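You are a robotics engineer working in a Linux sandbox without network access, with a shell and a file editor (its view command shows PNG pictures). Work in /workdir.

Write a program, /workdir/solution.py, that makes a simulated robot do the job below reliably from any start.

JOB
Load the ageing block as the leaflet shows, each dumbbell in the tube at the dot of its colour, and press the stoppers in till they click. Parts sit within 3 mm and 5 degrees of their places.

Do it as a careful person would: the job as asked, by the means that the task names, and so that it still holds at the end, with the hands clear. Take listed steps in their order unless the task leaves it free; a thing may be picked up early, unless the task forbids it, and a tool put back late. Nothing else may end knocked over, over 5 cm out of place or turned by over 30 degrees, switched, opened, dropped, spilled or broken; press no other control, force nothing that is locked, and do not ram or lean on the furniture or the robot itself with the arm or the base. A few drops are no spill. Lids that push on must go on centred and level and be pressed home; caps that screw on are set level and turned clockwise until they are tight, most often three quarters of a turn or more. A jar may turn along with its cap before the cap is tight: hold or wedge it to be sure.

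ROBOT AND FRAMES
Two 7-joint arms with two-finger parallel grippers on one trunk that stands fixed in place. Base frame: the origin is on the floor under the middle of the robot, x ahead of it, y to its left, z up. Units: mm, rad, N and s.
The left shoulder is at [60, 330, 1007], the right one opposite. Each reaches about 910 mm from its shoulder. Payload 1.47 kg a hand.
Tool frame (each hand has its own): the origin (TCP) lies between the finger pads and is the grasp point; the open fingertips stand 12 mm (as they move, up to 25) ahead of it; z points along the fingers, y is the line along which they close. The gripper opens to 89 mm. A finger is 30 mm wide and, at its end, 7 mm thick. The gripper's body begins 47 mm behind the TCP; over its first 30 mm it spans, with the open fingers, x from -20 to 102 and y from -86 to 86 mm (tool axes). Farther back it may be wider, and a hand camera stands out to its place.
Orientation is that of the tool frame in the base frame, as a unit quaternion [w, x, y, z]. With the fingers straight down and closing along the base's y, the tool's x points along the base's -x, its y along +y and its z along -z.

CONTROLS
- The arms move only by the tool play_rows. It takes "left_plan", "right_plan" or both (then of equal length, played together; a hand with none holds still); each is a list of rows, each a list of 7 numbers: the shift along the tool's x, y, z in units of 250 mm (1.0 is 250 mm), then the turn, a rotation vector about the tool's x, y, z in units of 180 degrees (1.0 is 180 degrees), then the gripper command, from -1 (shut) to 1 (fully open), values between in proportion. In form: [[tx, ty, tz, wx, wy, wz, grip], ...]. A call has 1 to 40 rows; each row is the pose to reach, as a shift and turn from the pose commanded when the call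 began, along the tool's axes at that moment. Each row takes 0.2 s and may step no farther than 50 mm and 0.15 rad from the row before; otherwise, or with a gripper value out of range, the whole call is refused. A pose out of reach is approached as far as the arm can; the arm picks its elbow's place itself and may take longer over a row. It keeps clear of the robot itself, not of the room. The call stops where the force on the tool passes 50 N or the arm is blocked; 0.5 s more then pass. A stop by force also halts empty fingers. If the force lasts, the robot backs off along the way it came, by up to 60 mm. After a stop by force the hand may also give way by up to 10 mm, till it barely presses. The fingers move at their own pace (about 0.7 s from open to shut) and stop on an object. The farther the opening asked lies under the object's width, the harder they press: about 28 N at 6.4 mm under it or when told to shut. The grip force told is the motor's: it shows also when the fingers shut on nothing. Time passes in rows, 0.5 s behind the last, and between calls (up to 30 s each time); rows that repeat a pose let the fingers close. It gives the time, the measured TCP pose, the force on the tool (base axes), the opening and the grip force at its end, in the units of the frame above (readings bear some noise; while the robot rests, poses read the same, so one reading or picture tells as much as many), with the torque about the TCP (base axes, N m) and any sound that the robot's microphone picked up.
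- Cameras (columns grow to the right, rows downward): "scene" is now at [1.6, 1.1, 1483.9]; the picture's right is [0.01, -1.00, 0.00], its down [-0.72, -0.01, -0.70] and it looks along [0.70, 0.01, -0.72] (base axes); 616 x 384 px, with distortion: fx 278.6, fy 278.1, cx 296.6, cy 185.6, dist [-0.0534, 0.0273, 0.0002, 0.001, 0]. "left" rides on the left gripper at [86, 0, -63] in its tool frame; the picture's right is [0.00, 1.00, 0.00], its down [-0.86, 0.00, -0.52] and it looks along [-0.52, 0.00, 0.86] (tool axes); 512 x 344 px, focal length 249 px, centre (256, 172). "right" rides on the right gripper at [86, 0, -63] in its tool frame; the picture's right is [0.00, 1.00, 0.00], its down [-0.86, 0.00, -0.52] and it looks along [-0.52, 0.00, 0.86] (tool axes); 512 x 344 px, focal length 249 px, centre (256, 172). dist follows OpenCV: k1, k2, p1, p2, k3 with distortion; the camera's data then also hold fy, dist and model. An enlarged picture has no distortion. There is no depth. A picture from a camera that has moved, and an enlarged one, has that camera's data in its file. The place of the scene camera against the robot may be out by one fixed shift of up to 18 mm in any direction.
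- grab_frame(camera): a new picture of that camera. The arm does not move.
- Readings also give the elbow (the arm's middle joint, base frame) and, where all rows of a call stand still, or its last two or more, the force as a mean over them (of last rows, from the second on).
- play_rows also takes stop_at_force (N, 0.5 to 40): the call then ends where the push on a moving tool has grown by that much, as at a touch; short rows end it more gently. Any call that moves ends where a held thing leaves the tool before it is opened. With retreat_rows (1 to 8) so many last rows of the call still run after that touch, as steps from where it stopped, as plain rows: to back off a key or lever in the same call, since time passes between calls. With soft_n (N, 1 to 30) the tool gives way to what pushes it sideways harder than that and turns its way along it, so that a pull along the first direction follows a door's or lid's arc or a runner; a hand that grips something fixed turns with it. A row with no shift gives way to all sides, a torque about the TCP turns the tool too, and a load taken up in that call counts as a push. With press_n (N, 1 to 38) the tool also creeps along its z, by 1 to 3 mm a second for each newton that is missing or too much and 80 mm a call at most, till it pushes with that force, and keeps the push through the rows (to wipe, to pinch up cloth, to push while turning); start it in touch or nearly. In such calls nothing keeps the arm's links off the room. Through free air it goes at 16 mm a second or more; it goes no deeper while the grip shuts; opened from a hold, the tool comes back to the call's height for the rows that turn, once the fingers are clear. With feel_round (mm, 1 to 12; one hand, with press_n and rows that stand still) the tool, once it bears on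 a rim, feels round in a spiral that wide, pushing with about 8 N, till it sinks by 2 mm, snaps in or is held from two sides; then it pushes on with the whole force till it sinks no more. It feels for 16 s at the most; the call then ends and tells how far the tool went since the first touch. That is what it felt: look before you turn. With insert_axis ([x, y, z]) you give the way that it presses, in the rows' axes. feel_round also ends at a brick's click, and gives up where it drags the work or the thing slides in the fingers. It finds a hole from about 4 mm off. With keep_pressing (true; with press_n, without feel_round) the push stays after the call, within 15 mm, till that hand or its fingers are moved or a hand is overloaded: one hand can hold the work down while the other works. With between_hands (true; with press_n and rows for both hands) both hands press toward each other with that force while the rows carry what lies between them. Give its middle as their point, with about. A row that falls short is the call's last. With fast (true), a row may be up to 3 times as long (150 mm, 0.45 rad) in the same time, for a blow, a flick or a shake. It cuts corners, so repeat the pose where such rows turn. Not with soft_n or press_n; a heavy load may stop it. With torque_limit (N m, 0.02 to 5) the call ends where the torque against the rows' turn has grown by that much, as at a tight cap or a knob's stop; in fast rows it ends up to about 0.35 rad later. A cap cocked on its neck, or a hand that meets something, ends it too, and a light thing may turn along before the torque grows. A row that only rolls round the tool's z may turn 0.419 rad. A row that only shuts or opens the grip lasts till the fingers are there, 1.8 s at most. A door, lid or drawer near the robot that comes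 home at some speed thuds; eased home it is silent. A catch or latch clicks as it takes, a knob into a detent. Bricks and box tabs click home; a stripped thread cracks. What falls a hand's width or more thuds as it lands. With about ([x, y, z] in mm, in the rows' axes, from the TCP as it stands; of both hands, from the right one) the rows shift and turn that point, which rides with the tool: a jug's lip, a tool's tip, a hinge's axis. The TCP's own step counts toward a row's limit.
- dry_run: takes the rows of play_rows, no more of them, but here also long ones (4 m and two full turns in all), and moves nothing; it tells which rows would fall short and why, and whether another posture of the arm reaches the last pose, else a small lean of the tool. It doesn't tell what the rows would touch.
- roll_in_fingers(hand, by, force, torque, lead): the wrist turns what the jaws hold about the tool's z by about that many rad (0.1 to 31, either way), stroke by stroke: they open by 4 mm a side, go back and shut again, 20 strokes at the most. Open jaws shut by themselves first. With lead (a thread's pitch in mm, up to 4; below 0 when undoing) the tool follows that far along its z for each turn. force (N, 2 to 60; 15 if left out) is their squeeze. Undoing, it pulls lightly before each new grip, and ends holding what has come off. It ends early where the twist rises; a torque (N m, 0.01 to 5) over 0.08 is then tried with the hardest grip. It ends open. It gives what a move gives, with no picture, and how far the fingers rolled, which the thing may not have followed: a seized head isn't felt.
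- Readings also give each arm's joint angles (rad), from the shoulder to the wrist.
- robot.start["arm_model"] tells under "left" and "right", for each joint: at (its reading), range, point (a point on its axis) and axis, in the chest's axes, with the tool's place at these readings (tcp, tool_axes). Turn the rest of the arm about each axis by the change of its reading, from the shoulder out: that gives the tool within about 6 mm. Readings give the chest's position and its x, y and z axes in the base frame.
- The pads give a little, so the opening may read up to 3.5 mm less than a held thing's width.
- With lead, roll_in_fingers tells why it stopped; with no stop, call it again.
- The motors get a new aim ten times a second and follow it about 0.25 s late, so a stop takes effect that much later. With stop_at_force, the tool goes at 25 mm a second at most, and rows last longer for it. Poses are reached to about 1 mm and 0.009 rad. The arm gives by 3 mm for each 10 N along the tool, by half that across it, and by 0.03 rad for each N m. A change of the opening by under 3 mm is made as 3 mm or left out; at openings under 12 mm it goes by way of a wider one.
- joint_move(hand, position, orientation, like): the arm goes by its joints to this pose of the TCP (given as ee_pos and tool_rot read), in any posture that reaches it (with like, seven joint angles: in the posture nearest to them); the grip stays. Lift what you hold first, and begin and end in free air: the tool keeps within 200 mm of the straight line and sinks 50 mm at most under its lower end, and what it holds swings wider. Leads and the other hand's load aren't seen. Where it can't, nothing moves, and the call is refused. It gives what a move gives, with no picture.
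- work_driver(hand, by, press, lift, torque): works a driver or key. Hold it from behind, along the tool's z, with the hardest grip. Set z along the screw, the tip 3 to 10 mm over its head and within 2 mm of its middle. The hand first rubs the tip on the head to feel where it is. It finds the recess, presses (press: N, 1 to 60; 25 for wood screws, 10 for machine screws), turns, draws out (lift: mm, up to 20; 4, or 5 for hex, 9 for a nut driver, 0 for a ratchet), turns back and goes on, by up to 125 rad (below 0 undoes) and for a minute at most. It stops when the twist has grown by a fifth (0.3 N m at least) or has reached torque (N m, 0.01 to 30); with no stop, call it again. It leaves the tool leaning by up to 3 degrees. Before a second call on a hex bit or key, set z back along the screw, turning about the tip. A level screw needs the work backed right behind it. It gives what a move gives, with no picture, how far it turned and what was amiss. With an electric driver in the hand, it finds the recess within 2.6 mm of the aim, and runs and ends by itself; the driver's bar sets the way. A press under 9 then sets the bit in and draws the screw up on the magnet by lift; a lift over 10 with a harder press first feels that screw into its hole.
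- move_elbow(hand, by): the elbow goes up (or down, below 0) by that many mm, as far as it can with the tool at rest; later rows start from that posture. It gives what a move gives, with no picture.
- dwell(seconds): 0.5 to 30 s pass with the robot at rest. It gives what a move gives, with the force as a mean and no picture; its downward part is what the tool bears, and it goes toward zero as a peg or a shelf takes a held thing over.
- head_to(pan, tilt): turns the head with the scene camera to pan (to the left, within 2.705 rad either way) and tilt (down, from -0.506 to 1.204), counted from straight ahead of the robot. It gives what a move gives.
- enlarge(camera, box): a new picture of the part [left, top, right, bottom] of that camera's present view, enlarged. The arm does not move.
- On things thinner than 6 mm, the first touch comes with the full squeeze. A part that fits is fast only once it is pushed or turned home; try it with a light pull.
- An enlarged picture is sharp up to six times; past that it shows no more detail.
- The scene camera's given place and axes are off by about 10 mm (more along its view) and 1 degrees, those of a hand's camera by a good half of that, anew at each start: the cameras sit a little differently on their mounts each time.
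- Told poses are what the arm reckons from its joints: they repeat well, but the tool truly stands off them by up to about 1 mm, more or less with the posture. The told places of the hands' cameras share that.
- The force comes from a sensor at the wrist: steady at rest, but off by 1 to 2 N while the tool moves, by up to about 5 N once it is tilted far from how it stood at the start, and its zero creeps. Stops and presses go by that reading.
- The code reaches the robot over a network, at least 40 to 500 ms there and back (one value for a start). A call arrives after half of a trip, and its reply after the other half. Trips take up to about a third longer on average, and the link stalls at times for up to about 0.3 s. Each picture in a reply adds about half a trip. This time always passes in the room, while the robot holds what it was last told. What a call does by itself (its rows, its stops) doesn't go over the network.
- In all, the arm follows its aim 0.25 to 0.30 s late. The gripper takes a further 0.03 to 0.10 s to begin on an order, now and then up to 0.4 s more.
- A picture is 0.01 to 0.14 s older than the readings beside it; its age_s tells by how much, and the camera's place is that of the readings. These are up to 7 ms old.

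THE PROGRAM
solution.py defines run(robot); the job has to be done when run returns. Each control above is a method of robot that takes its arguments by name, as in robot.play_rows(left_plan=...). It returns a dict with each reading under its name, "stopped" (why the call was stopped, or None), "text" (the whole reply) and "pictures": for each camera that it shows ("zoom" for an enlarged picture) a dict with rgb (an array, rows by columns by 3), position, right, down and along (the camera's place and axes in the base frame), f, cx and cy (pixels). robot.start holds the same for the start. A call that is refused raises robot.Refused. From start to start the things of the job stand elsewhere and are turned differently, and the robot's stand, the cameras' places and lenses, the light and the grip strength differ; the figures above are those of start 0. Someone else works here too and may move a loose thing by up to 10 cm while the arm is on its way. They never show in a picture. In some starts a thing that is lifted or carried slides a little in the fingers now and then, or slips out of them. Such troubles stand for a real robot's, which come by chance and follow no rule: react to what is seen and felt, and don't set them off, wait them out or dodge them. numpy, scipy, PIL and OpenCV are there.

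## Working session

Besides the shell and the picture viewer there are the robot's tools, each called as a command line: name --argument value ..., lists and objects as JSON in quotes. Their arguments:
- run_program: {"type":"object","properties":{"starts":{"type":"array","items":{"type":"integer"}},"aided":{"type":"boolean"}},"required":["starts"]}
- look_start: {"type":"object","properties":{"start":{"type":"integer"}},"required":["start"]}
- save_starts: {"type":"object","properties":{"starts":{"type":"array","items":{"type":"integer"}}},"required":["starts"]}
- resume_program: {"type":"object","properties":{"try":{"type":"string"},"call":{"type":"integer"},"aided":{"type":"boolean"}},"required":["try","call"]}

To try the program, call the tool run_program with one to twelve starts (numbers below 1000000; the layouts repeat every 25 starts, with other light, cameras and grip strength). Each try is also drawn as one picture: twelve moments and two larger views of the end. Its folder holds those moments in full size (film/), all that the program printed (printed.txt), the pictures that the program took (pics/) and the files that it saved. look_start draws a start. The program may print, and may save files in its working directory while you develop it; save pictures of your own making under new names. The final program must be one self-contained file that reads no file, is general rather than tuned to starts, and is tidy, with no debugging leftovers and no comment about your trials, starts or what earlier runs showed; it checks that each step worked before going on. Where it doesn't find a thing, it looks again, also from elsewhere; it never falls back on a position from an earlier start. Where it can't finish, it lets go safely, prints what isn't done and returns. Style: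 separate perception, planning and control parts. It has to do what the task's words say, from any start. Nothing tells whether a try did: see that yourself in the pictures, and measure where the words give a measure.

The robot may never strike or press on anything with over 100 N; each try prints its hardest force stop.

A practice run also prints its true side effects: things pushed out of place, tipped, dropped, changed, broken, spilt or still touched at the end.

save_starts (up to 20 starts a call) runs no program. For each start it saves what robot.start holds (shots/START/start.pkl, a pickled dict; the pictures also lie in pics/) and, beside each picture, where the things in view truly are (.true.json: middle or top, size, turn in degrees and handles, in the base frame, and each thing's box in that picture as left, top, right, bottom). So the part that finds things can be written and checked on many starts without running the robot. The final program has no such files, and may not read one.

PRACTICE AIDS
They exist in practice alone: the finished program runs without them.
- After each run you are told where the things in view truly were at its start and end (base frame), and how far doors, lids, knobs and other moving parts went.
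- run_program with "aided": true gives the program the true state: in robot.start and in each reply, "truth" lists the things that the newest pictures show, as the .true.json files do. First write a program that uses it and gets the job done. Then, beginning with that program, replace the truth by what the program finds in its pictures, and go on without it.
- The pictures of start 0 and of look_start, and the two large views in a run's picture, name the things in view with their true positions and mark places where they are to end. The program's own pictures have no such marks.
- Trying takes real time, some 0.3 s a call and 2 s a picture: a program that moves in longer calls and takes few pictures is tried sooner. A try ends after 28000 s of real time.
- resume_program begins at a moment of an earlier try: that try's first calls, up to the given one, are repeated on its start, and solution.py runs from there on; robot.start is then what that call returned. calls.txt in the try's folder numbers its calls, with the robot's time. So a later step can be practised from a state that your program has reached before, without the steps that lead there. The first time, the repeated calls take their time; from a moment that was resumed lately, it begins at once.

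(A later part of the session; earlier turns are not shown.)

View /workdir/pics/s.png

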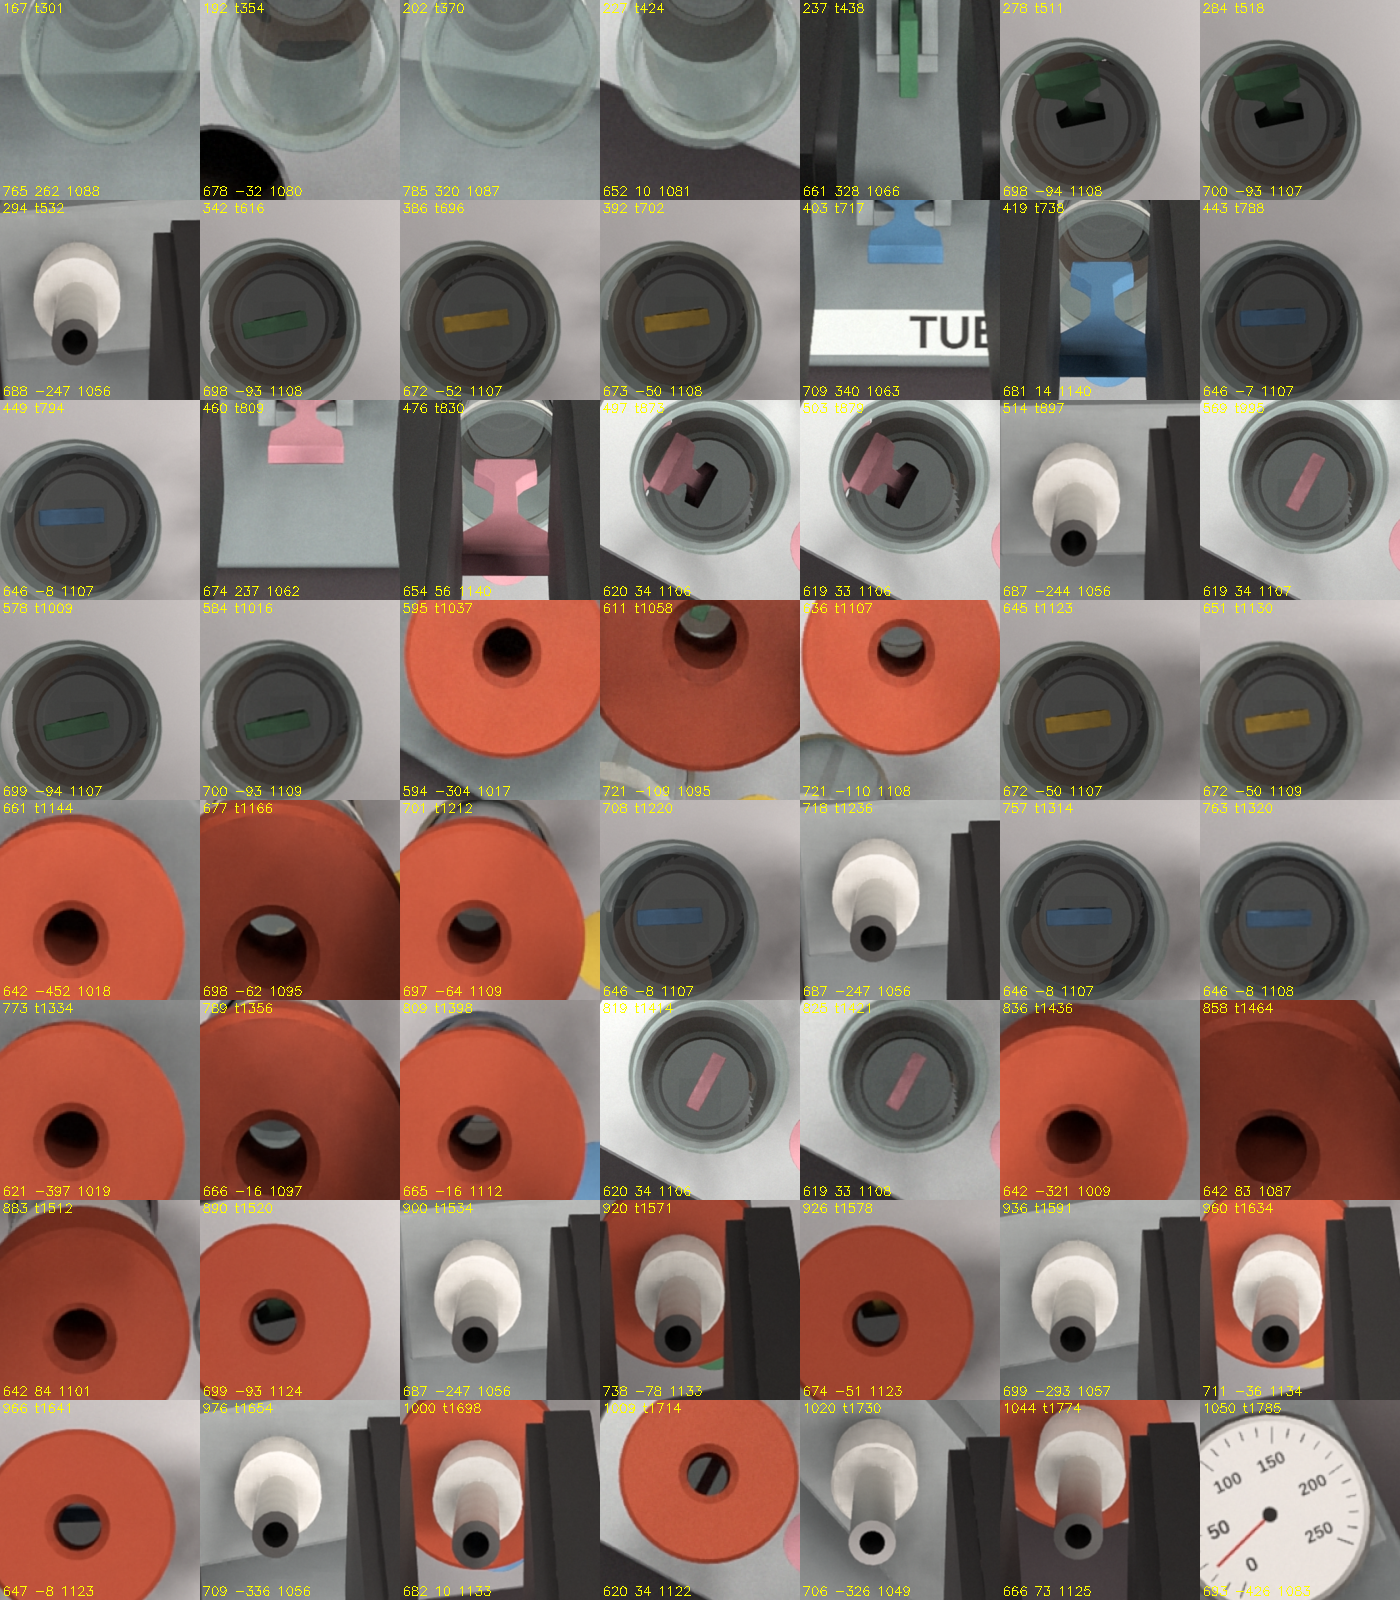

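```bash
cd /workdir && head -3 runs/095_start204/calls.txt; awk '$1>=605 && $1<=640' runs/095_start204/calls.txt | cut -c1-200; echo; awk '$1>=672 && $1<=704' runs/095_start204/calls.txt | cut -c1-200;  cat mk.sh; ls dev | tail -30
```

```text
1 3.9 s joint_move
2 4.9 s play_rows
3 8.7 s joint_move
605 1048.8 s play_rows
606 1050.2 s play_rows
607 1052.2 s play_rows
608 1055.3 s play_rows
609 1056.7 s play_rows
610 1056.9 s grab_frame
611 1057.5 s enlarge
612 1059.4 s play_rows
613 1060.4 s play_rows
614 1061.6 s play_rows
615 1062.6 s play_rows
616 1069.4 s play_rows
617 1070.6 s play_rows
618 1072.2 s play_rows
619 1073.3 s play_rows
620 1074.3 s play_rows
621 1075.3 s play_rows
622 1076.3 s play_rows
623 1077.3 s play_rows
624 1078.7 s play_rows
625 1081.4 s play_rows
626 1083.6 s play_rows
627 1085.8 s play_rows
628 1088.0 s play_rows
629 1090.2 s play_rows
630 1092.3 s play_rows
631 1094.5 s play_rows
632 1096.7 s play_rows
633 1104.7 s play_rows
634 1105.8 s play_rows
635 1107.0 s play_rows
636 1107.2 s enlarge
637 1109.0 s play_rows
638 1112.8 s play_rows
639 1115.7 s play_rows
640 1116.8 s joint_move

672 1157.4 s play_rows
673 1159.5 s play_rows
674 1163.1 s play_rows
675 1165.0 s play_rows
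676 1165.5 s grab_frame
677 1166.0 s enlarge
678 1167.2 s play_rows
679 1168.2 s play_rows
680 1169.2 s play_rows
681 1170.2 s play_rows
682 1177.0 s play_rows
683 1178.2 s play_rows
684 1179.8 s play_rows
685 1181.0 s play_rows
686 1182.1 s play_rows
687 1183.1 s play_rows
688 1184.2 s play_rows
689 1185.2 s play_rows
690 1186.6 s play_rows
691 1189.4 s play_rows
692 1191.6 s play_rows
693 1193.8 s play_rows
694 1196.0 s play_rows
695 1198.1 s play_rows
696 1200.3 s play_rows
697 1202.5 s play_rows
698 1209.3 s play_rows
699 1210.4 s play_rows
700 1211.5 s play_rows
701 1211.8 s enlarge
702 1213.0 s play_rows
703 1214.4 s play_rows
704 1216.8 s play_rows
#!/bin/sh
cd /workdir; cat src/a_head.py src/b_see.py src/c_plan.py src/d_ctrl.py src/e_job.py dev/hook.py $1 > solution.py; python3 -m py_compile solution.py
t_th4.py
t_which.py
table.py
tjob.py
tl.py
trials.json
tubeviews.pkl
turnblock.py
variants.json
when.py
x1.py
x10.py
x11.py
x12.py
x13.py
x14.py
x15.py
x16.py
x17.py
x18.py
x19.py
x2.py
x20.py
x3.py
x4.py
x5.py
x6.py
x7.py
x8.py
x9.py
```

```bash
cd /workdir && cat src/c_plan.py
```

```text
# ------------------------------------------------------------------ planning

SHOULDERS = {"left": np.array([60.0, 330.0, 1007.0]), "right": np.array([60.0, -330.0, 1007.0])}
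ARM_SPAN, WRIST_LENGTH, WRIST_OFFSET = 648.8, 247.0, 76.0
PAD_HALF_WIDTH = 15.0
TILTS = np.radians([12, 22, 25, 28, 31, 34, 37, 40, 48, 55, 62, 68, 74, 80, 86])
HEADINGS = np.radians(np.arange(-130, 131, 5.0))
PLUMB_VIEW = np.radians(31)
SPARE_TO_TAKE, SPARE_TO_LEAVE = 11.0, 4.0
LEVEL_FINGERS, RETRIEVAL_OPENING = np.pi / 2, 17.5
UNFIT = 100.0
TAKE, LEAVE = 0, 1


def tool_axes(heading, tilt):
    """Fingers lean from straight down towards the heading and close along a level line."""
    along = np.sin(tilt) * level(heading) - np.cos(tilt) * UP
    top = np.cos(tilt) * level(heading) + np.sin(tilt) * UP
    return np.column_stack([top, np.cross(along, top), along])


def finger_length(opening):
    """How far the fingertips stand ahead of the TCP."""
    return 55 * np.sqrt(1 - (opening / 110 - 0.149) ** 2) - 30


def grip_offset(width, depth, tilt):
    """The TCP against an upright part's top, (ahead, up), with the pads' low corner `depth` under that top."""
    tip = finger_length(width)
    corner_ahead = tip * np.sin(tilt) - PAD_HALF_WIDTH * np.cos(tilt)
    corner_below = tip * np.cos(tilt) + PAD_HALF_WIDTH * np.sin(tilt)
    return -max(corner_ahead, -5.0), corner_below - depth


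def hand_outline(opening, tilt):
    """Rows (ahead, up, inner, outer) from the TCP that trace the hand, grown by the room it needs."""
    gap, tip = opening / 2, finger_length(opening)
    boxes = [(-15, 15, tip - 9, tip, gap, gap + 7), (-15, 15, tip - 40, tip - 9, gap, gap + 14),
             (-17, 17, tip - 52, tip - 40, gap - 4, gap + 26), (-17, 17, tip - 64, tip - 52, gap - 8, gap + 40),
             (-17, 17, tip - 90, tip - 64, 0, gap + 53), (-23, 106, -77, -44, 0, 57), (-44, 106, -115, -74, 0, 60),
             (-52, 52, -200, -115, 0, 60), (-75, 75, -300, -200, 0, 75)]
    rows = []
    for x0, x1, z0, z1, inner, outer in boxes:
        share = np.linspace(0, 1, 13)
        x = np.r_[np.full(13, x0), x0 + share * (x1 - x0), np.full(13, x1)]
        z = np.r_[z0 + share * (z1 - z0), np.full(13, z1), z0 + share * (z1 - z0)]
        rows.append(np.column_stack([x * np.cos(tilt) + z * np.sin(tilt), x * np.sin(tilt) - z * np.cos(tilt),
                                     np.full(39, inner), np.full(39, outer)]))
    return np.vstack(rows)


def reach_margin(side, positions, headings, tilt):
    """How much farther the arm could stretch with the TCP at these places."""
    along = np.sin(tilt) * level(headings) - np.cos(tilt) * UP
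    wrist = positions - WRIST_LENGTH * along - SHOULDERS[side]
    axial = (wrist * along).sum(-1)
    radial = np.sqrt(np.maximum((wrist ** 2).sum(-1) - axial ** 2, 0))
    return ARM_SPAN - np.hypot(radial - WRIST_OFFSET, axial)


@dataclass
class Obstacles:
    """Upright columns (x, y, top, radius) on the bench, and the leaflet that leans back behind the block."""
    columns: np.ndarray
    bench: float
    leaflet: np.ndarray
    bench_room: float = 14.0

    def clearance(self, positions, headings, tilt, opening):
        ahead, up, inner, outer = hand_outline(opening, tilt).T
        forward, sideways = level(headings), level(headings + np.pi / 2)
        height = positions[:, 2:] + up
        room = height.min(1) - self.bench - self.bench_room
        for column in self.columns:
            offset = column[:3] - positions
            along = (offset * forward).sum(1)[:, None] - ahead
            across = abs((offset * sideways).sum(1))[:, None]
            beside = np.hypot(along, np.maximum(np.maximum(inner - across, across - outer), 0)) - column[3]
            room = np.minimum(room, np.maximum(beside, height - column[2]).min(1))
        x = positions[:, :1] + forward[:, :1] * ahead + abs(sideways[:, :1]) * outer
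        y = positions[:, 1:2] + forward[:, 1:2] * ahead
        before = self.leaflet[0] + 0.6 * (height - self.bench) - x
        return np.minimum(room, np.maximum(before, abs(y - self.leaflet[1]) - outer - 270).min(1))


@dataclass
class Layout:
    """Where block, rack and tray stand, which parts are still in stock, which of those lie and which are loaded."""
    places: dict = field(default_factory=dict)
    stock: dict = field(default_factory=lambda: {(kind, slot): point + kind.stock_top * UP
                                                 for kind in KINDS for slot, point in enumerate(kind.slots)})
    lying: dict = field(default_factory=dict)
    loaded: set = field(default_factory=set)

    @property
    def bench(self):
        return self.places["block"][2]

    def floor_at(self, point):
        """The height of the board or the bench under a point."""
        offsets = [(point - place[:3]) @ turn(place[3] * UP) for name, place in self.places.items() if name != "block"]
        return self.bench + BOARD_TOP * any((abs(offset[:2]) < BOARD_SIZE / 2).all() for offset in offsets)

    def stock_top(self, kind, slot):
        return in_base(self.places[kind.board], self.stock[kind, slot])

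    def note_stock(self, kind, slot, top):
        place = self.places[kind.board]
        self.stock[kind, slot] = (top - place[:3]) @ turn(place[3] * UP)

    def seat_top(self, kind, seat):
        return in_base(self.places["block"], kind.seats[seat] + kind.seated_top * UP)

    @property
    def laying_spot(self):
        """Where a pipe's middle is when it lies on the tray in place of the stoppers."""
        return in_base(self.places["tray"], STOPPER.slots.mean(0) + (BOARD_TOP + AXIS_WHEN_LYING[VENT]) * UP)

    def obstacles(self, without=()):
        tops = [(self.stock_top(*part), part[0].width) for part in self.stock if part[0].board in self.places]
        tops += [(self.seat_top(*part), part[0].width) for part in self.loaded]
        columns = [[*top, width / 2] for top, width in tops if all(flat_distance(top, spot) > 5 for spot in without)]
        for name, place in self.places.items():
            y, top, radius = {"block": (0, BLOCK_TOP, 42), "rack": (44, 31, 24), "tray": (44, 41, 20)}[name]
            columns += [[*point, radius] for point in in_base(place, row(range(-90, 91, 30), y) + top * UP)]
        return Obstacles(np.array(columns), self.bench, self.leaflet_foot())

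    def leaflet_foot(self):
        """The nearest that the leaflet can stand: just behind whatever lies before it."""
        outlines = np.vstack([in_base(place, FIXTURES[name].points) for name, place in self.places.items()])
        middle = self.places["block"][1]
        return np.array([outlines[abs(outlines[:, 1] - middle) < 200, 0].max() + 8, middle])


@dataclass(frozen=True)
class Grasp:
    """A way to hold a part: `headings` are the hand's to TAKE and to LEAVE it, `height` is its top's on the way.

    `inset` is how far level fingers reach past the part's axis, `spare` how much wider they open to take it.
    """
    side: str
    width: float
    depth: float
    tilt: float
    fall: float
    height: float = 0.0
    headings: tuple = ()
    cost: float = 0.0
    inset: float = 0.0
    spare: float = SPARE_TO_TAKE

    @property
    def style(self):
        return self.side, self.width, round(self.tilt / 0.15), abs(self.headings[TAKE]) < np.pi / 2

    def positions(self, tops, headings):
        ahead, up = grip_offset(self.width, self.depth, self.tilt)
        return tops + (ahead + self.inset) * level(headings) + up * UP

    def pose(self, top, stage):
        return Pose(self.positions(top, self.headings[stage]), tool_axes(self.headings[stage], self.tilt))

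    def raised(self, top, stage):
        return self.pose(np.r_[top[:2], self.height], stage)

    def over_lying(self, kind, middle, heading):
        """The pose of level fingers on a part, tipped over with it to where it lies with its top to the heading."""
        top = middle + kind.length / 2 * level(heading)
        upright = Pose(self.positions(top, heading), tool_axes(heading, self.tilt))
        return upright.turned(self.tilt * level(heading + np.pi / 2), top)


def heading_costs(grasp, top, spare, headings, heights, obstacles):
    """Costs of holding a part at a place, by carrying height and heading: UNFIT and more where the hand can't."""
    positions = grasp.positions(top, headings)
    low = reach_margin(grasp.side, positions, headings, grasp.tilt)
    high = reach_margin(grasp.side, positions + (heights - top[2])[:, None, None] * UP, headings, grasp.tilt)
    reach = np.minimum(low, high + 5)
    room = np.full(len(headings), -9.0)
    room[low > 0] = obstacles.clearance(positions[low > 0], headings[low > 0], grasp.tilt, grasp.width + spare)
    outward = top - SHOULDERS[grasp.side]
    askew = abs(wrapped(headings - np.arctan2(outward[1], outward[0])))
    cost = np.maximum(45 - reach, 0) ** 2 / 100 + np.maximum(5 - room, 0) ** 2 + askew ** 2
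    return cost + UNFIT * ((reach < 5) | (room < 1) | (askew > np.radians(115)))


def way_is_clear(grasp, kind, source, goal, obstacles):
    """Whether the hand and the part, even if it has slid down in the fingers, pass over everything."""
    tops = np.linspace(np.r_[source[:2], grasp.height], np.r_[goal[:2], grasp.height], 40)
    headings = np.linspace(*grasp.headings, 40)
    in_the_way = obstacles.columns[obstacles.columns[:, 2] > grasp.height - kind.length - grasp.depth - 8]
    return (all(flat_distance(tops, column[:3]).min() > column[3] + kind.width / 2 + 8 for column in in_the_way)
            and obstacles.clearance(grasp.positions(tops, headings), headings, grasp.tilt, grasp.width).min() > 5)


def plan_grasps(layout, kind, slot, goal):
    """Ways to take a part from its slot so that its top ends at the goal, best first."""
    source = layout.stock_top(kind, slot)
    obstacles = layout.obstacles(without=(source, goal))
    lowest = layout.bench + kind.mouth
    floors = np.linspace(max(obstacles.columns[:, 2].max(), lowest), lowest, 3)
    holds = [(kind.width, HEADINGS, HEADINGS, 0)]
    if kind is DUMBBELL:
        yaws = np.array([[layout.places[name][3]] for name in (kind.board, "block")]) + [0, np.pi]
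        holds = [(kind.width, *wrapped(yaws + np.pi / 2), 0), (DUMBBELL_THICKNESS, *wrapped(yaws), 5)]
    grasps = []
    for side, tilt, fall, (rank, depth), (width, first, second, handicap) in itertools.product(
            SIDES, TILTS, kind.falls, enumerate(kind.grip_depths), holds):
        grasp, heights = Grasp(side, width, depth, tilt, fall), floors + 12 + depth + kind.length
        costs = (heading_costs(grasp, source, SPARE_TO_TAKE, first, heights, obstacles)[:, :, None]
                 + heading_costs(grasp, goal + fall * UP, SPARE_TO_LEAVE, second, heights, obstacles)[:, None]
                 + 0.3 * (first[:, None] - second) ** 2)
        handicap += 2 * rank + fall / 4 + 8 * (tilt - PLUMB_VIEW) ** 2
        for height, table in zip(heights, costs):
            if table.min() < UNFIT:
                i, j = np.unravel_index(table.argmin(), table.shape)
                cost = table.min() + handicap + (heights[0] - height) / 20
                grasps.append(replace(grasp, height=height, headings=(first[i], second[j]), cost=cost))
    ranked = sorted(set(grasps), key=lambda grasp: grasp.cost)
    return list(itertools.islice((grasp for grasp in ranked if way_is_clear(grasp, kind, source, goal, obstacles)), 30))


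def plan_descent(side, pose):
    """The way down to a pose with plumb fingers: from nearer the shoulder, where the arm has height to spare."""
    inward = unit((SHOULDERS[side] - pose.position) * FLAT)
    back = np.clip(65 - reach_margin(side, pose.position, 0.0, 0.0), 0, 60) * inward
    return [pose.shifted(back + 170 * UP), pose.shifted(0.2 * back + 40 * UP), pose]


def plan_retrievals(layout, kind, slot, goal):
    """Ways to take a lying part by its top end from straight above, so that it hangs upright from level fingers."""
    place, obstacles = layout.lying[kind, slot], layout.obstacles(without=(layout.stock_top(kind, slot), goal))
    height = layout.bench + VENT.seated_top + 12 + kind.grip_depths[0] + kind.length
    firsts, seconds = place[3:], HEADINGS
    if kind is DUMBBELL:
        firsts, seconds = place[3] + [0, np.pi], wrapped(layout.places["block"][3] + [np.pi / 2, -np.pi / 2])
    grasps = []
    for side, first in itertools.product(SIDES, wrapped(firsts)):
        grasp = Grasp(side, kind.width, kind.grip_depths[0], LEVEL_FINGERS, kind.falls[0], height,
                      inset=AXIS_WHEN_LYING[kind] - 0.3)
        way = np.array([pose.position for pose in plan_descent(side, grasp.over_lying(kind, place[:3], first))])
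        way = np.vstack([np.linspace(*way[:2], 8), way[2]])
        reach = reach_margin(side, way, 0.0, 0.0).min()
        room = replace(obstacles, bench_room=-9).clearance(way, np.full(9, first), 0.0, RETRIEVAL_OPENING).min()
        costs = heading_costs(grasp, goal + grasp.fall * UP, SPARE_TO_LEAVE, seconds, np.array([height]), obstacles)[0]
        log('  retrieval', side, '%.0f reach %.0f room %.0f cost %.0f' % (np.degrees(first), reach, room, costs.min()))
        if reach > 0 and room > -4 and costs.min() < UNFIT:
            fingertips = boxes(2 * PAD_HALF_WIDTH, RETRIEVAL_OPENING + 16).at(np.r_[way[-1], first]).points
            on_ledge = any(layout.floor_at(point) > place[2] for point in fingertips)
            cost = UNFIT + costs.min() + first ** 2 / 2 - min(reach, 45) / 10 - min(room, 5) + 20 * on_ledge
            grasps.append(replace(grasp, headings=(first, seconds[costs.argmin()]), cost=cost))
    return grasps


def plan_relocations(layout, slot, goal):
    """Ways to take a lying pipe by its collar and lay it on the tray so that it can be retrieved, best first.

    The fingers may come down askew to the pipe; they turn it as they shut.
    """
    place, spot, yaws = layout.lying[VENT, slot], layout.laying_spot, ALL_ROUND[::6]
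    retrievals = [plan_retrievals(replace(layout, lying={(VENT, slot): np.r_[spot, yaw]}), VENT, slot, goal)
                  for yaw in yaws]
    later = np.array([min((grasp.cost for grasp in found), default=np.inf) for found in retrievals])
    obstacles = replace(layout.obstacles(without=(layout.stock_top(VENT, slot),)), bench_room=-9)
    heights, grasps = np.array([obstacles.columns[:, 2].max() + 30]), []
    for side, tilt, flip in itertools.product(SIDES, TILTS[:11:2], (0, np.pi)):
        grasp, seconds = Grasp(side, VENT_COLLAR, VENT_COLLAR / 2 - 0.3, tilt, 0, heights[0]), wrapped(yaws + flip)
        laying = heading_costs(grasp, spot, 2 * SPARE_TO_LEAVE, seconds, heights, obstacles)[0]
        best = np.argmin(laying + later)
        for skew in (0, 0.35, -0.35, 0.7, -0.7):
            first, spare = wrapped(place[3:] + flip + skew), 6 + 27 * abs(skew)
            taking = heading_costs(grasp, place[:3], spare, first, heights, obstacles).item()
            if max(taking, laying[best]) < UNFIT and retrievals[best]:
                cost = taking + laying[best] + later[best] + 20 * abs(skew)
                grasps.append(replace(grasp, headings=(first[0], seconds[best]), cost=cost, spare=spare))
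    return sorted(grasps, key=lambda grasp: grasp.cost)


def plan_order(layout):
    """The leaflet's order; the thermometer comes earlier only where the loaded tubes would shut the hand out."""
    others = KINDS[:-1]
    for count in range(len(others), -1, -1):
        loaded = set(itertools.product(others[:count], range(len(HOLES))))
        stock = {part: top for part, top in layout.stock.items() if part not in loaded}
        if plan_grasps(replace(layout, loaded=loaded, stock=stock), THERMOMETER, 0, layout.seat_top(THERMOMETER, 0)):
            return others[:count] + (THERMOMETER,) + others[count:]
    return KINDS


def plan_seats(layout, kind):
    """The seats that are ready for a kind of part, the farthest first, so that the hand passes over few parts."""
    shoulder = SHOULDERS["left" if kind.board == "rack" else "right"]
    ready = [seat for seat in range(len(kind.seats))
             if kind in (TUBE, THERMOMETER) or (KINDS[KINDS.index(kind) - 1], seat) in layout.loaded]
    return sorted(ready, key=lambda seat: -flat_distance(layout.seat_top(kind, seat), shoulder))


def plan_view(side, target, distance, obstacles, swing=0.0, plumb=False):
    """A pose that aims the hand's camera at the target from above, or holds it plumb over the target; its cost."""
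    outward = target - SHOULDERS[side]
    wished = np.arctan2(outward[1], outward[0]) + swing
    best = (None, np.inf)
    for tilt in TILTS[TILTS < np.radians(60 if plumb else 75)]:
        axes = np.array([tool_axes(heading, tilt) for heading in HEADINGS])
        positions = target - axes @ MOUNT.position + distance * (UP if plumb else -axes @ MOUNT.axes[:, 2])
        cost = (wrapped(HEADINGS - wished) ** 2 + 3 * (tilt - PLUMB_VIEW) ** 2
                + np.maximum(35 - reach_margin(side, positions, HEADINGS, tilt), 0) / 10
                + np.maximum(15 - obstacles.clearance(positions, HEADINGS, tilt, FULL_OPENING), 0))
        if cost.min() < best[1]:
            best = Pose(positions[cost.argmin()], axes[cost.argmin()]), cost.min()
    return best


def plan_calibration(side, target, obstacles):
    """Views of the target that differ in heading, roll, tilt and place."""
    first, left, right = (plan_view(side, target, 240, obstacles, swing)[0] for swing in (0, -0.8, 0.8))
    forward, sideways = level(first.heading), first.axes[:, 1]
    return [first, first.shifted(60 * sideways), first.turned(0.4 * forward, target), left,
            first.turned(0.2 * sideways, target), right, first.turned(-0.4 * forward, target),
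            first.shifted(-60 * sideways), first.shifted(40 * UP - 50 * forward)]


def plan_counter_shift(loads, drifts, load):
    """The shift that cancels the hand's drift at a load, from its drifts at the loads so far."""
    return -load * np.dot(loads, drifts) / (np.dot(loads, loads) + 4)


def swing_between(first, second):
    """A pose halfway between two that turns through the robot's front, never round its back."""
    middle = (first.heading + second.heading) / 2
    ends = [pose.turned((middle - pose.heading) * UP, pose.position) for pose in (first, second)]
    return ends[0].towards(ends[1], 0.5)


def backed_off(pose, height):
    """The pose drawn back along the fingers, or straight up if they are level, till it is at least that high."""
    way = pose.axes[:, 2] / pose.axes[2, 2] if pose.axes[2, 2] < -0.05 else UP
    return pose.shifted(way * max(height - pose.position[2], 0))
```

```bash
cd /workdir && cat dev/hook.py; ls -t dev | head -12; for f in when x20 x19 x18; do echo "--- $f"; cat dev/$f.py | head -70; done
```

```text
# ---- dev instrumentation (truth only used for logging)
import pickle,time,traceback,zlib
np.set_printoptions(precision=2,suppress=True,linewidth=220)
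_logf=open('log.txt','w');RES=[];G={'truth':[],'clock':0,'job':None,'snaps':[]}
def log(*a): _logf.write('%6.1f '%G['clock']+' '.join(map(str,a))+'\n');_logf.flush()
NAMES={TUBE:'ageing tube',DUMBBELL:'small dumbbell',STOPPER:'stopper',VENT:'vent pipe',THERMOMETER:'dial thermometer'}
def near(kind,X):
    t=[t for t in G['truth'] if t['name']==NAMES[kind]]
    return min(t,key=lambda t:np.linalg.norm(np.array(t['centre'])-X)) if t else None
_note=Arm.note
def note(s,reply):
    _note(s,reply);G['truth']=reply.get('truth') or G['truth'];G['clock']=reply['clock'];s.q=reply[s.side+'_joint angles']
    h=[l for l in s.text.split('\n') if 'heard' in l]
    if h and 'snap' not in h[0]: log('   HEARD',h);RES.append('heard')
    if s.stopped and 'as was asked' not in s.stopped: log('   STOPPED',s.stopped,s.pose.position,s.q)
    if 'out of reach' in s.text: log('   SHORT',s.pose.position,s.q)
Arm.note=note
class Spy:
    def __init__(s,r): s._r=r
    def __getattr__(s,n):
        f=getattr(s._r,n)
        if n not in('grab_frame','enlarge'): return f
        def g(**k):
            reply=f(**k);a=G['job'].arms[k['camera']];G['truth']=reply.get('truth') or G['truth']
            for p in reply['pictures'].values():
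                q=dict(p);q['position']=p['position']-a.stand_off;q['rgb']=cv2.imencode('.png',p['rgb'])[1]
                G['snaps'].append(dict(clock=G['clock'],pic=q,side=a.side,corr=a.correction,truth=G['truth'],pose=(a.pose.position,a.pose.axes),w=a.opening,places={k:v.copy() for k,v in G['job'].layout.places.items()},tag=G.get('tag','')))
            return reply
        return g
def held(h,tag):
    arm,g,kind=h.arm,h.grasp,h.kind
    a,u=grip_offset(g.width,g.depth,g.tilt);c=arm.pose.position-(a+g.inset)*level(arm.pose.heading)-(u+kind.length/2)*UP;t=near(kind,c)
    if t:
        d=np.array(t['centre'])-c
        if np.linalg.norm(d)<45:
            log('  held',tag,d,t['tilt'],'w',arm.opening)
            if 4.5<np.linalg.norm(d) or t['tilt']>3: RES.append('slid(%s%.0f/%d)'%(kind.name[:4],d[2],t['tilt']))
def wrap(cls,name,before=None,after=None):
    f=getattr(cls,name)
    def g(s,*a,**k):
        old=G.get('tag','');G['tag']=old+'/'+name+''.join(':'+x.name[:4] for x in a if isinstance(x,Kind) and name=='load')
        try:
            if before: before(s,*a)
            r=f(s,*a,**k)
            if after: after(s,r,*a)
            return r
        finally: G['tag']=old
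    setattr(cls,name,g)
def state(kind,seat):
    L=G['job'].layout;c=L.seat_top(kind,seat)-kind.length/2*UP;t=near(kind,c)
    if t and np.linalg.norm(t['centre']-c)<24: return np.array(t['centre'])-c,t['tilt'],round(wrapped(t['yaw']-np.degrees(L.places['block'][3]),180))
def placed(s,r,kind,seat):
    st=state(kind,seat);log('  placed',kind.name,seat,st)
    if kind in (STOPPER,VENT):
        d=state(DUMBBELL,seat)
        if d and d[1]>3: RES.append('LEANS%d'%seat)
def looked(s,r,seat):
    st=state(DUMBBELL,seat);log('  looked',seat,r,'TRUE',st)
    if 'stand_up' in G['tag']: RES.append(('?' if r is None else 'L' if (r[1]-r[0]).any() else 'U')+('%d'%st[1] if st else ''))
def dbg(h,tag):
    if tag in('levered','eased'): h.arm.look()
    for k in (DUMBBELL,TUBE):
        t=near(k,h.arm.pose.position)
        if t: log('    ',tag,k.name,t['centre'],t['tilt'],t['yaw'])
Handling.dbg=dbg
def dbg2(h,top,seen):
    t=near(STOPPER,top);R=turn(h.arm.pose.heading*UP)
    if t: log('   SEEN',h.grasp.side,'%.0f'%np.degrees(h.grasp.tilt),None if seen is None else (seen-top)@R,'true',(np.array(t['centre'])+13*UP-top)@R,t['tilt'])
Handling.dbg2=dbg2
def before_sink(arm,goal):
    h=G['job'].hand
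    if h and h.kind is STOPPER:
        t,u=near(STOPPER,arm.pose.position),near(TUBE,arm.pose.position)
        if t and u:
            e=(np.array(t['centre'])-u['centre'])[:2];log('   MISS',e)
            RES.append('m%.0f'%np.linalg.norm(e))
wrap(Arm,'sink',before=before_sink)
_log=log
def log(*a):
    _log(*a)
    if a[0]=='  stepped back': RES.append('back')
    if str(a[0]).startswith('  insert') and np.any(a[1]): RES.append('ring')
    if str(a[0]).startswith('!!'): RES.append('SB(%s)'%' '.join(map(str,a[1:]))[:40])
wrap(Handling,'insert',before=lambda s,*a:held(s,'insert'));wrap(Job,'load',after=placed);wrap(Surveyor,'look_into_tube',after=looked)
wrap(Job,'stand_up');wrap(Handling,'approach',after=lambda s,r,*a:r or RES.append('dry'));wrap(Handling,'foot_offset');wrap(Handling,'pick');wrap(Handling,'put_back')
for n in ('follow','locate','find','calibrate','find_part'): wrap(Surveyor,n)
_run=run;_init=Job.__init__
def init(s,r): _init(s,r);G['job']=s
Job.__init__=init
def closing(robot):
    job=G['job'];L=job.layout;b=L.places['block'];mid=in_base(b,np.array([-23,8,70.]));G['tag']='closing';opts=[]
    for y in (150,300,450,600):
        for side,sg in zip(SIDES,(1,-1)):
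            p=np.array([400.,sg*y,1080.]);h=np.arctan2(*(mid-p)[1::-1]);opts.append((abs(abs(wrapped(h-b[3],np.pi))-0.75),side,Pose(p,tool_axes(h,np.radians(76)))))
    for c,side,pose in sorted(opts,key=lambda o:o[0]):
        arm=job.surveyor.use(side)
        arm.get_ready()
        if arm.can_follow(pose):
            arm.move(pose);arm.rest_force();arm.look()
            for k in range(4): arm.look_closely(L.seat_top(DUMBBELL,k)-10*UP,70)
            arm.park();break
    G['truth']=robot.grab_frame(camera='scene').get('truth') or []
    RES.append('END%s'%[(lambda st:st and (st[1],round(float(np.hypot(*st[0][:2])))))(state(DUMBBELL,k)) for k in range(4)])
def run(robot):
    try:
        _run(Spy(robot));closing(robot)
    except Exception as e: log(traceback.format_exc());print('EXC',repr(e)[:80])
    pickle.dump(G['snaps'],open('snaps.pkl','wb'))
    print(*RES,'t=%.0f'%G['clock'])
@contextmanager
def logged():
    try: yield
    except Setback as why: log('!! SETBACK stand',why)
plumbs.py
t_rel.py
t_hole.py
x20.py
hook.py
t_src.py
t_sym2.py
t_sym.py
t_side.py
recal.py
probe.py
pmap.py
--- when
# usage: when.py RUNDIR name x y radius  -> changes in truth of the thing near (x,y)
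exec(open('dev/lib.py').read())
S=pickle.load(open(sys.argv[1]+'/snaps.pkl','rb'));n=sys.argv[2];p=np.array([float(sys.argv[3]),float(sys.argv[4])]);last=None
for s in S:
    o=[(t['centre'],t['tilt'],t['yaw']) for t in s['truth'] if t['name']==n and np.linalg.norm(np.array(t['centre'][:2])-p)<float(sys.argv[5])]
    if o and o!=last: print('%.0f'%s['clock'],s['tag'][-40:],o)
    if o: last=o
    elif len(sys.argv)>6: print('%.0f'%s['clock'],'-')
--- x20
# dev: one pipe left, lying; relays it, then lets it go again at random places
import random
_pr=plan_retrievals
def plan_retrievals(layout,kind,slot,goal):
    return _pr(layout,kind,slot,goal) if flat_distance(layout.lying[kind,slot][:3],layout.laying_spot)<30 or not G.get('force') else []
_bring=Handling.bring
def bring(h,top,stage,mouth):
    if G['drops'] and stage==LEAVE:
        G['drops']-=1;L=h.layout;r=G['rng'];G['force']=True
        while 1:
            p=L.laying_spot+r.uniform(-.2,.7)*(top-L.laying_spot)+[r.uniform(-90,60),0,0];p[2]=L.bench+120
            o=L.obstacles()
            if (flat_distance(o.columns[:,:3],p)-o.columns[:,3]).min()>35 and flat_distance(p,L.laying_spot)>50: break
        h.arm.swing_to(h.grasp.raised(p,stage),step=30);h.arm.move(h.grasp.pose(p+60*UP,stage),step=20);h.arm.set_grip(25);h.arm.rest_force();h.arm.rest_force()
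        T=h.arm.robot._r.grab_frame(camera='scene')
        log('DROP TRUE',[(t['centre'],t['tilt'],t['yaw']) for t in T['truth'] if t['name']==NAMES[h.kind] and t['tilt']>8])
        raise Setback('let go')
    return _bring(h,top,stage,mouth)
Handling.bring=bring
def run(robot):
    try:
        job=Job(Spy(robot));L=job.layout;f='/workdir/dev/st22b.pkl';G['rng']=random.SystemRandom();G['drops']=3
        job.surveyor.survey()
        for k in KINDS[:4]:
            for i in range(4):
                if (k,i)!=(VENT,0): L.loaded.add((k,i));del L.stock[k,i]
        job.surveyor.find_part(VENT,0);log('lying',L.lying.values())
        for _ in range(3):
            try: job.step(VENT,0);break
            except Setback as why: log('GAVEUP',why)
        for a in job.arms.values(): a.park()
    except Exception as e: log(traceback.format_exc());print('EXC',repr(e)[:80])
    pickle.dump(G['snaps'],open('snaps.pkl','wb'))
import builtins
def print(*a): 
    if 'EXC' in a: builtins.print(*a)
--- x19
_sb=Handling.sight_block;ONCE=[]
def sight_block(h,*a):
    if not ONCE: ONCE.append(1);raise Setback('test')
    return _sb(h,*a)
Handling.sight_block=sight_block
--- x18
# dev: let each part of a kind go somewhere on its way, once, and see the recovery
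STAGE=os.environ.get('STAGE') or open('/workdir/dev/stage.txt').read().split()[0]
SEED=int(open('/workdir/dev/stage.txt').read().split()[1])
_bring=Handling.bring;DROPPED=set()
def bring(h,top,stage,mouth):
    key=(h.kind,G.get('seat'))
    if h.kind is G['kind'] and key not in DROPPED and stage==LEAVE:
        DROPPED.add(key);share=G['rng'].uniform(.1,.8);goal=h.grasp.raised(top,stage);p=h.arm.pose
        n=int(max(np.linalg.norm(goal.position-p.position)/30,np.linalg.norm(turn_vector(p.axes.T@goal.axes))/.13))+1
        h.arm.go(p.towards(goal,max(share-1/n,0)),step=30);h.arm.grip=h.grasp.width+15
        h.arm.play([p.towards(goal,min(max(share-1/n,0)+(k+1)/n,1)) for k in range(2)]);h.arm.rest_force();h.arm.rest_force()
        log('DROP',h.kind.name,'%.2f'%share,h.arm.pose.position)
        T=h.arm.robot.grab_frame(camera='scene') if 0 else h.arm.robot._r.grab_frame(camera='scene')
        log('TRUE',[(t['centre'],t['tilt'],t['yaw']) for t in T['truth'] if t['name']==NAMES[h.kind] and t['tilt']>8])
        raise Setback('let go')
    return _bring(h,top,stage,mouth)
Handling.bring=bring
def run(robot):
    try:
        job,n=restore(robot,STAGE);L=job.layout;kind=G['kind']={'tube':DUMBBELL,'dumbbell':STOPPER,'stopper':VENT}[STAGE];G['rng']=random.Random(n+SEED)
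        for seat in plan_seats(L,kind):
            G['seat']=seat
            try: job.step(kind,seat);RES.append('OK%s'%(state(kind,seat),))
            except Setback as why: RES.append('GAVEUP');log('GAVEUP',why)
        for a in job.arms.values(): a.park()
    except Exception as e: log(traceback.format_exc());print('EXC',repr(e)[:80])
    pickle.dump(G['snaps'],open('snaps.pkl','wb'));log(*RES)
import builtins
def print(*a): 
    if 'EXC' in a: builtins.print(*a)
```

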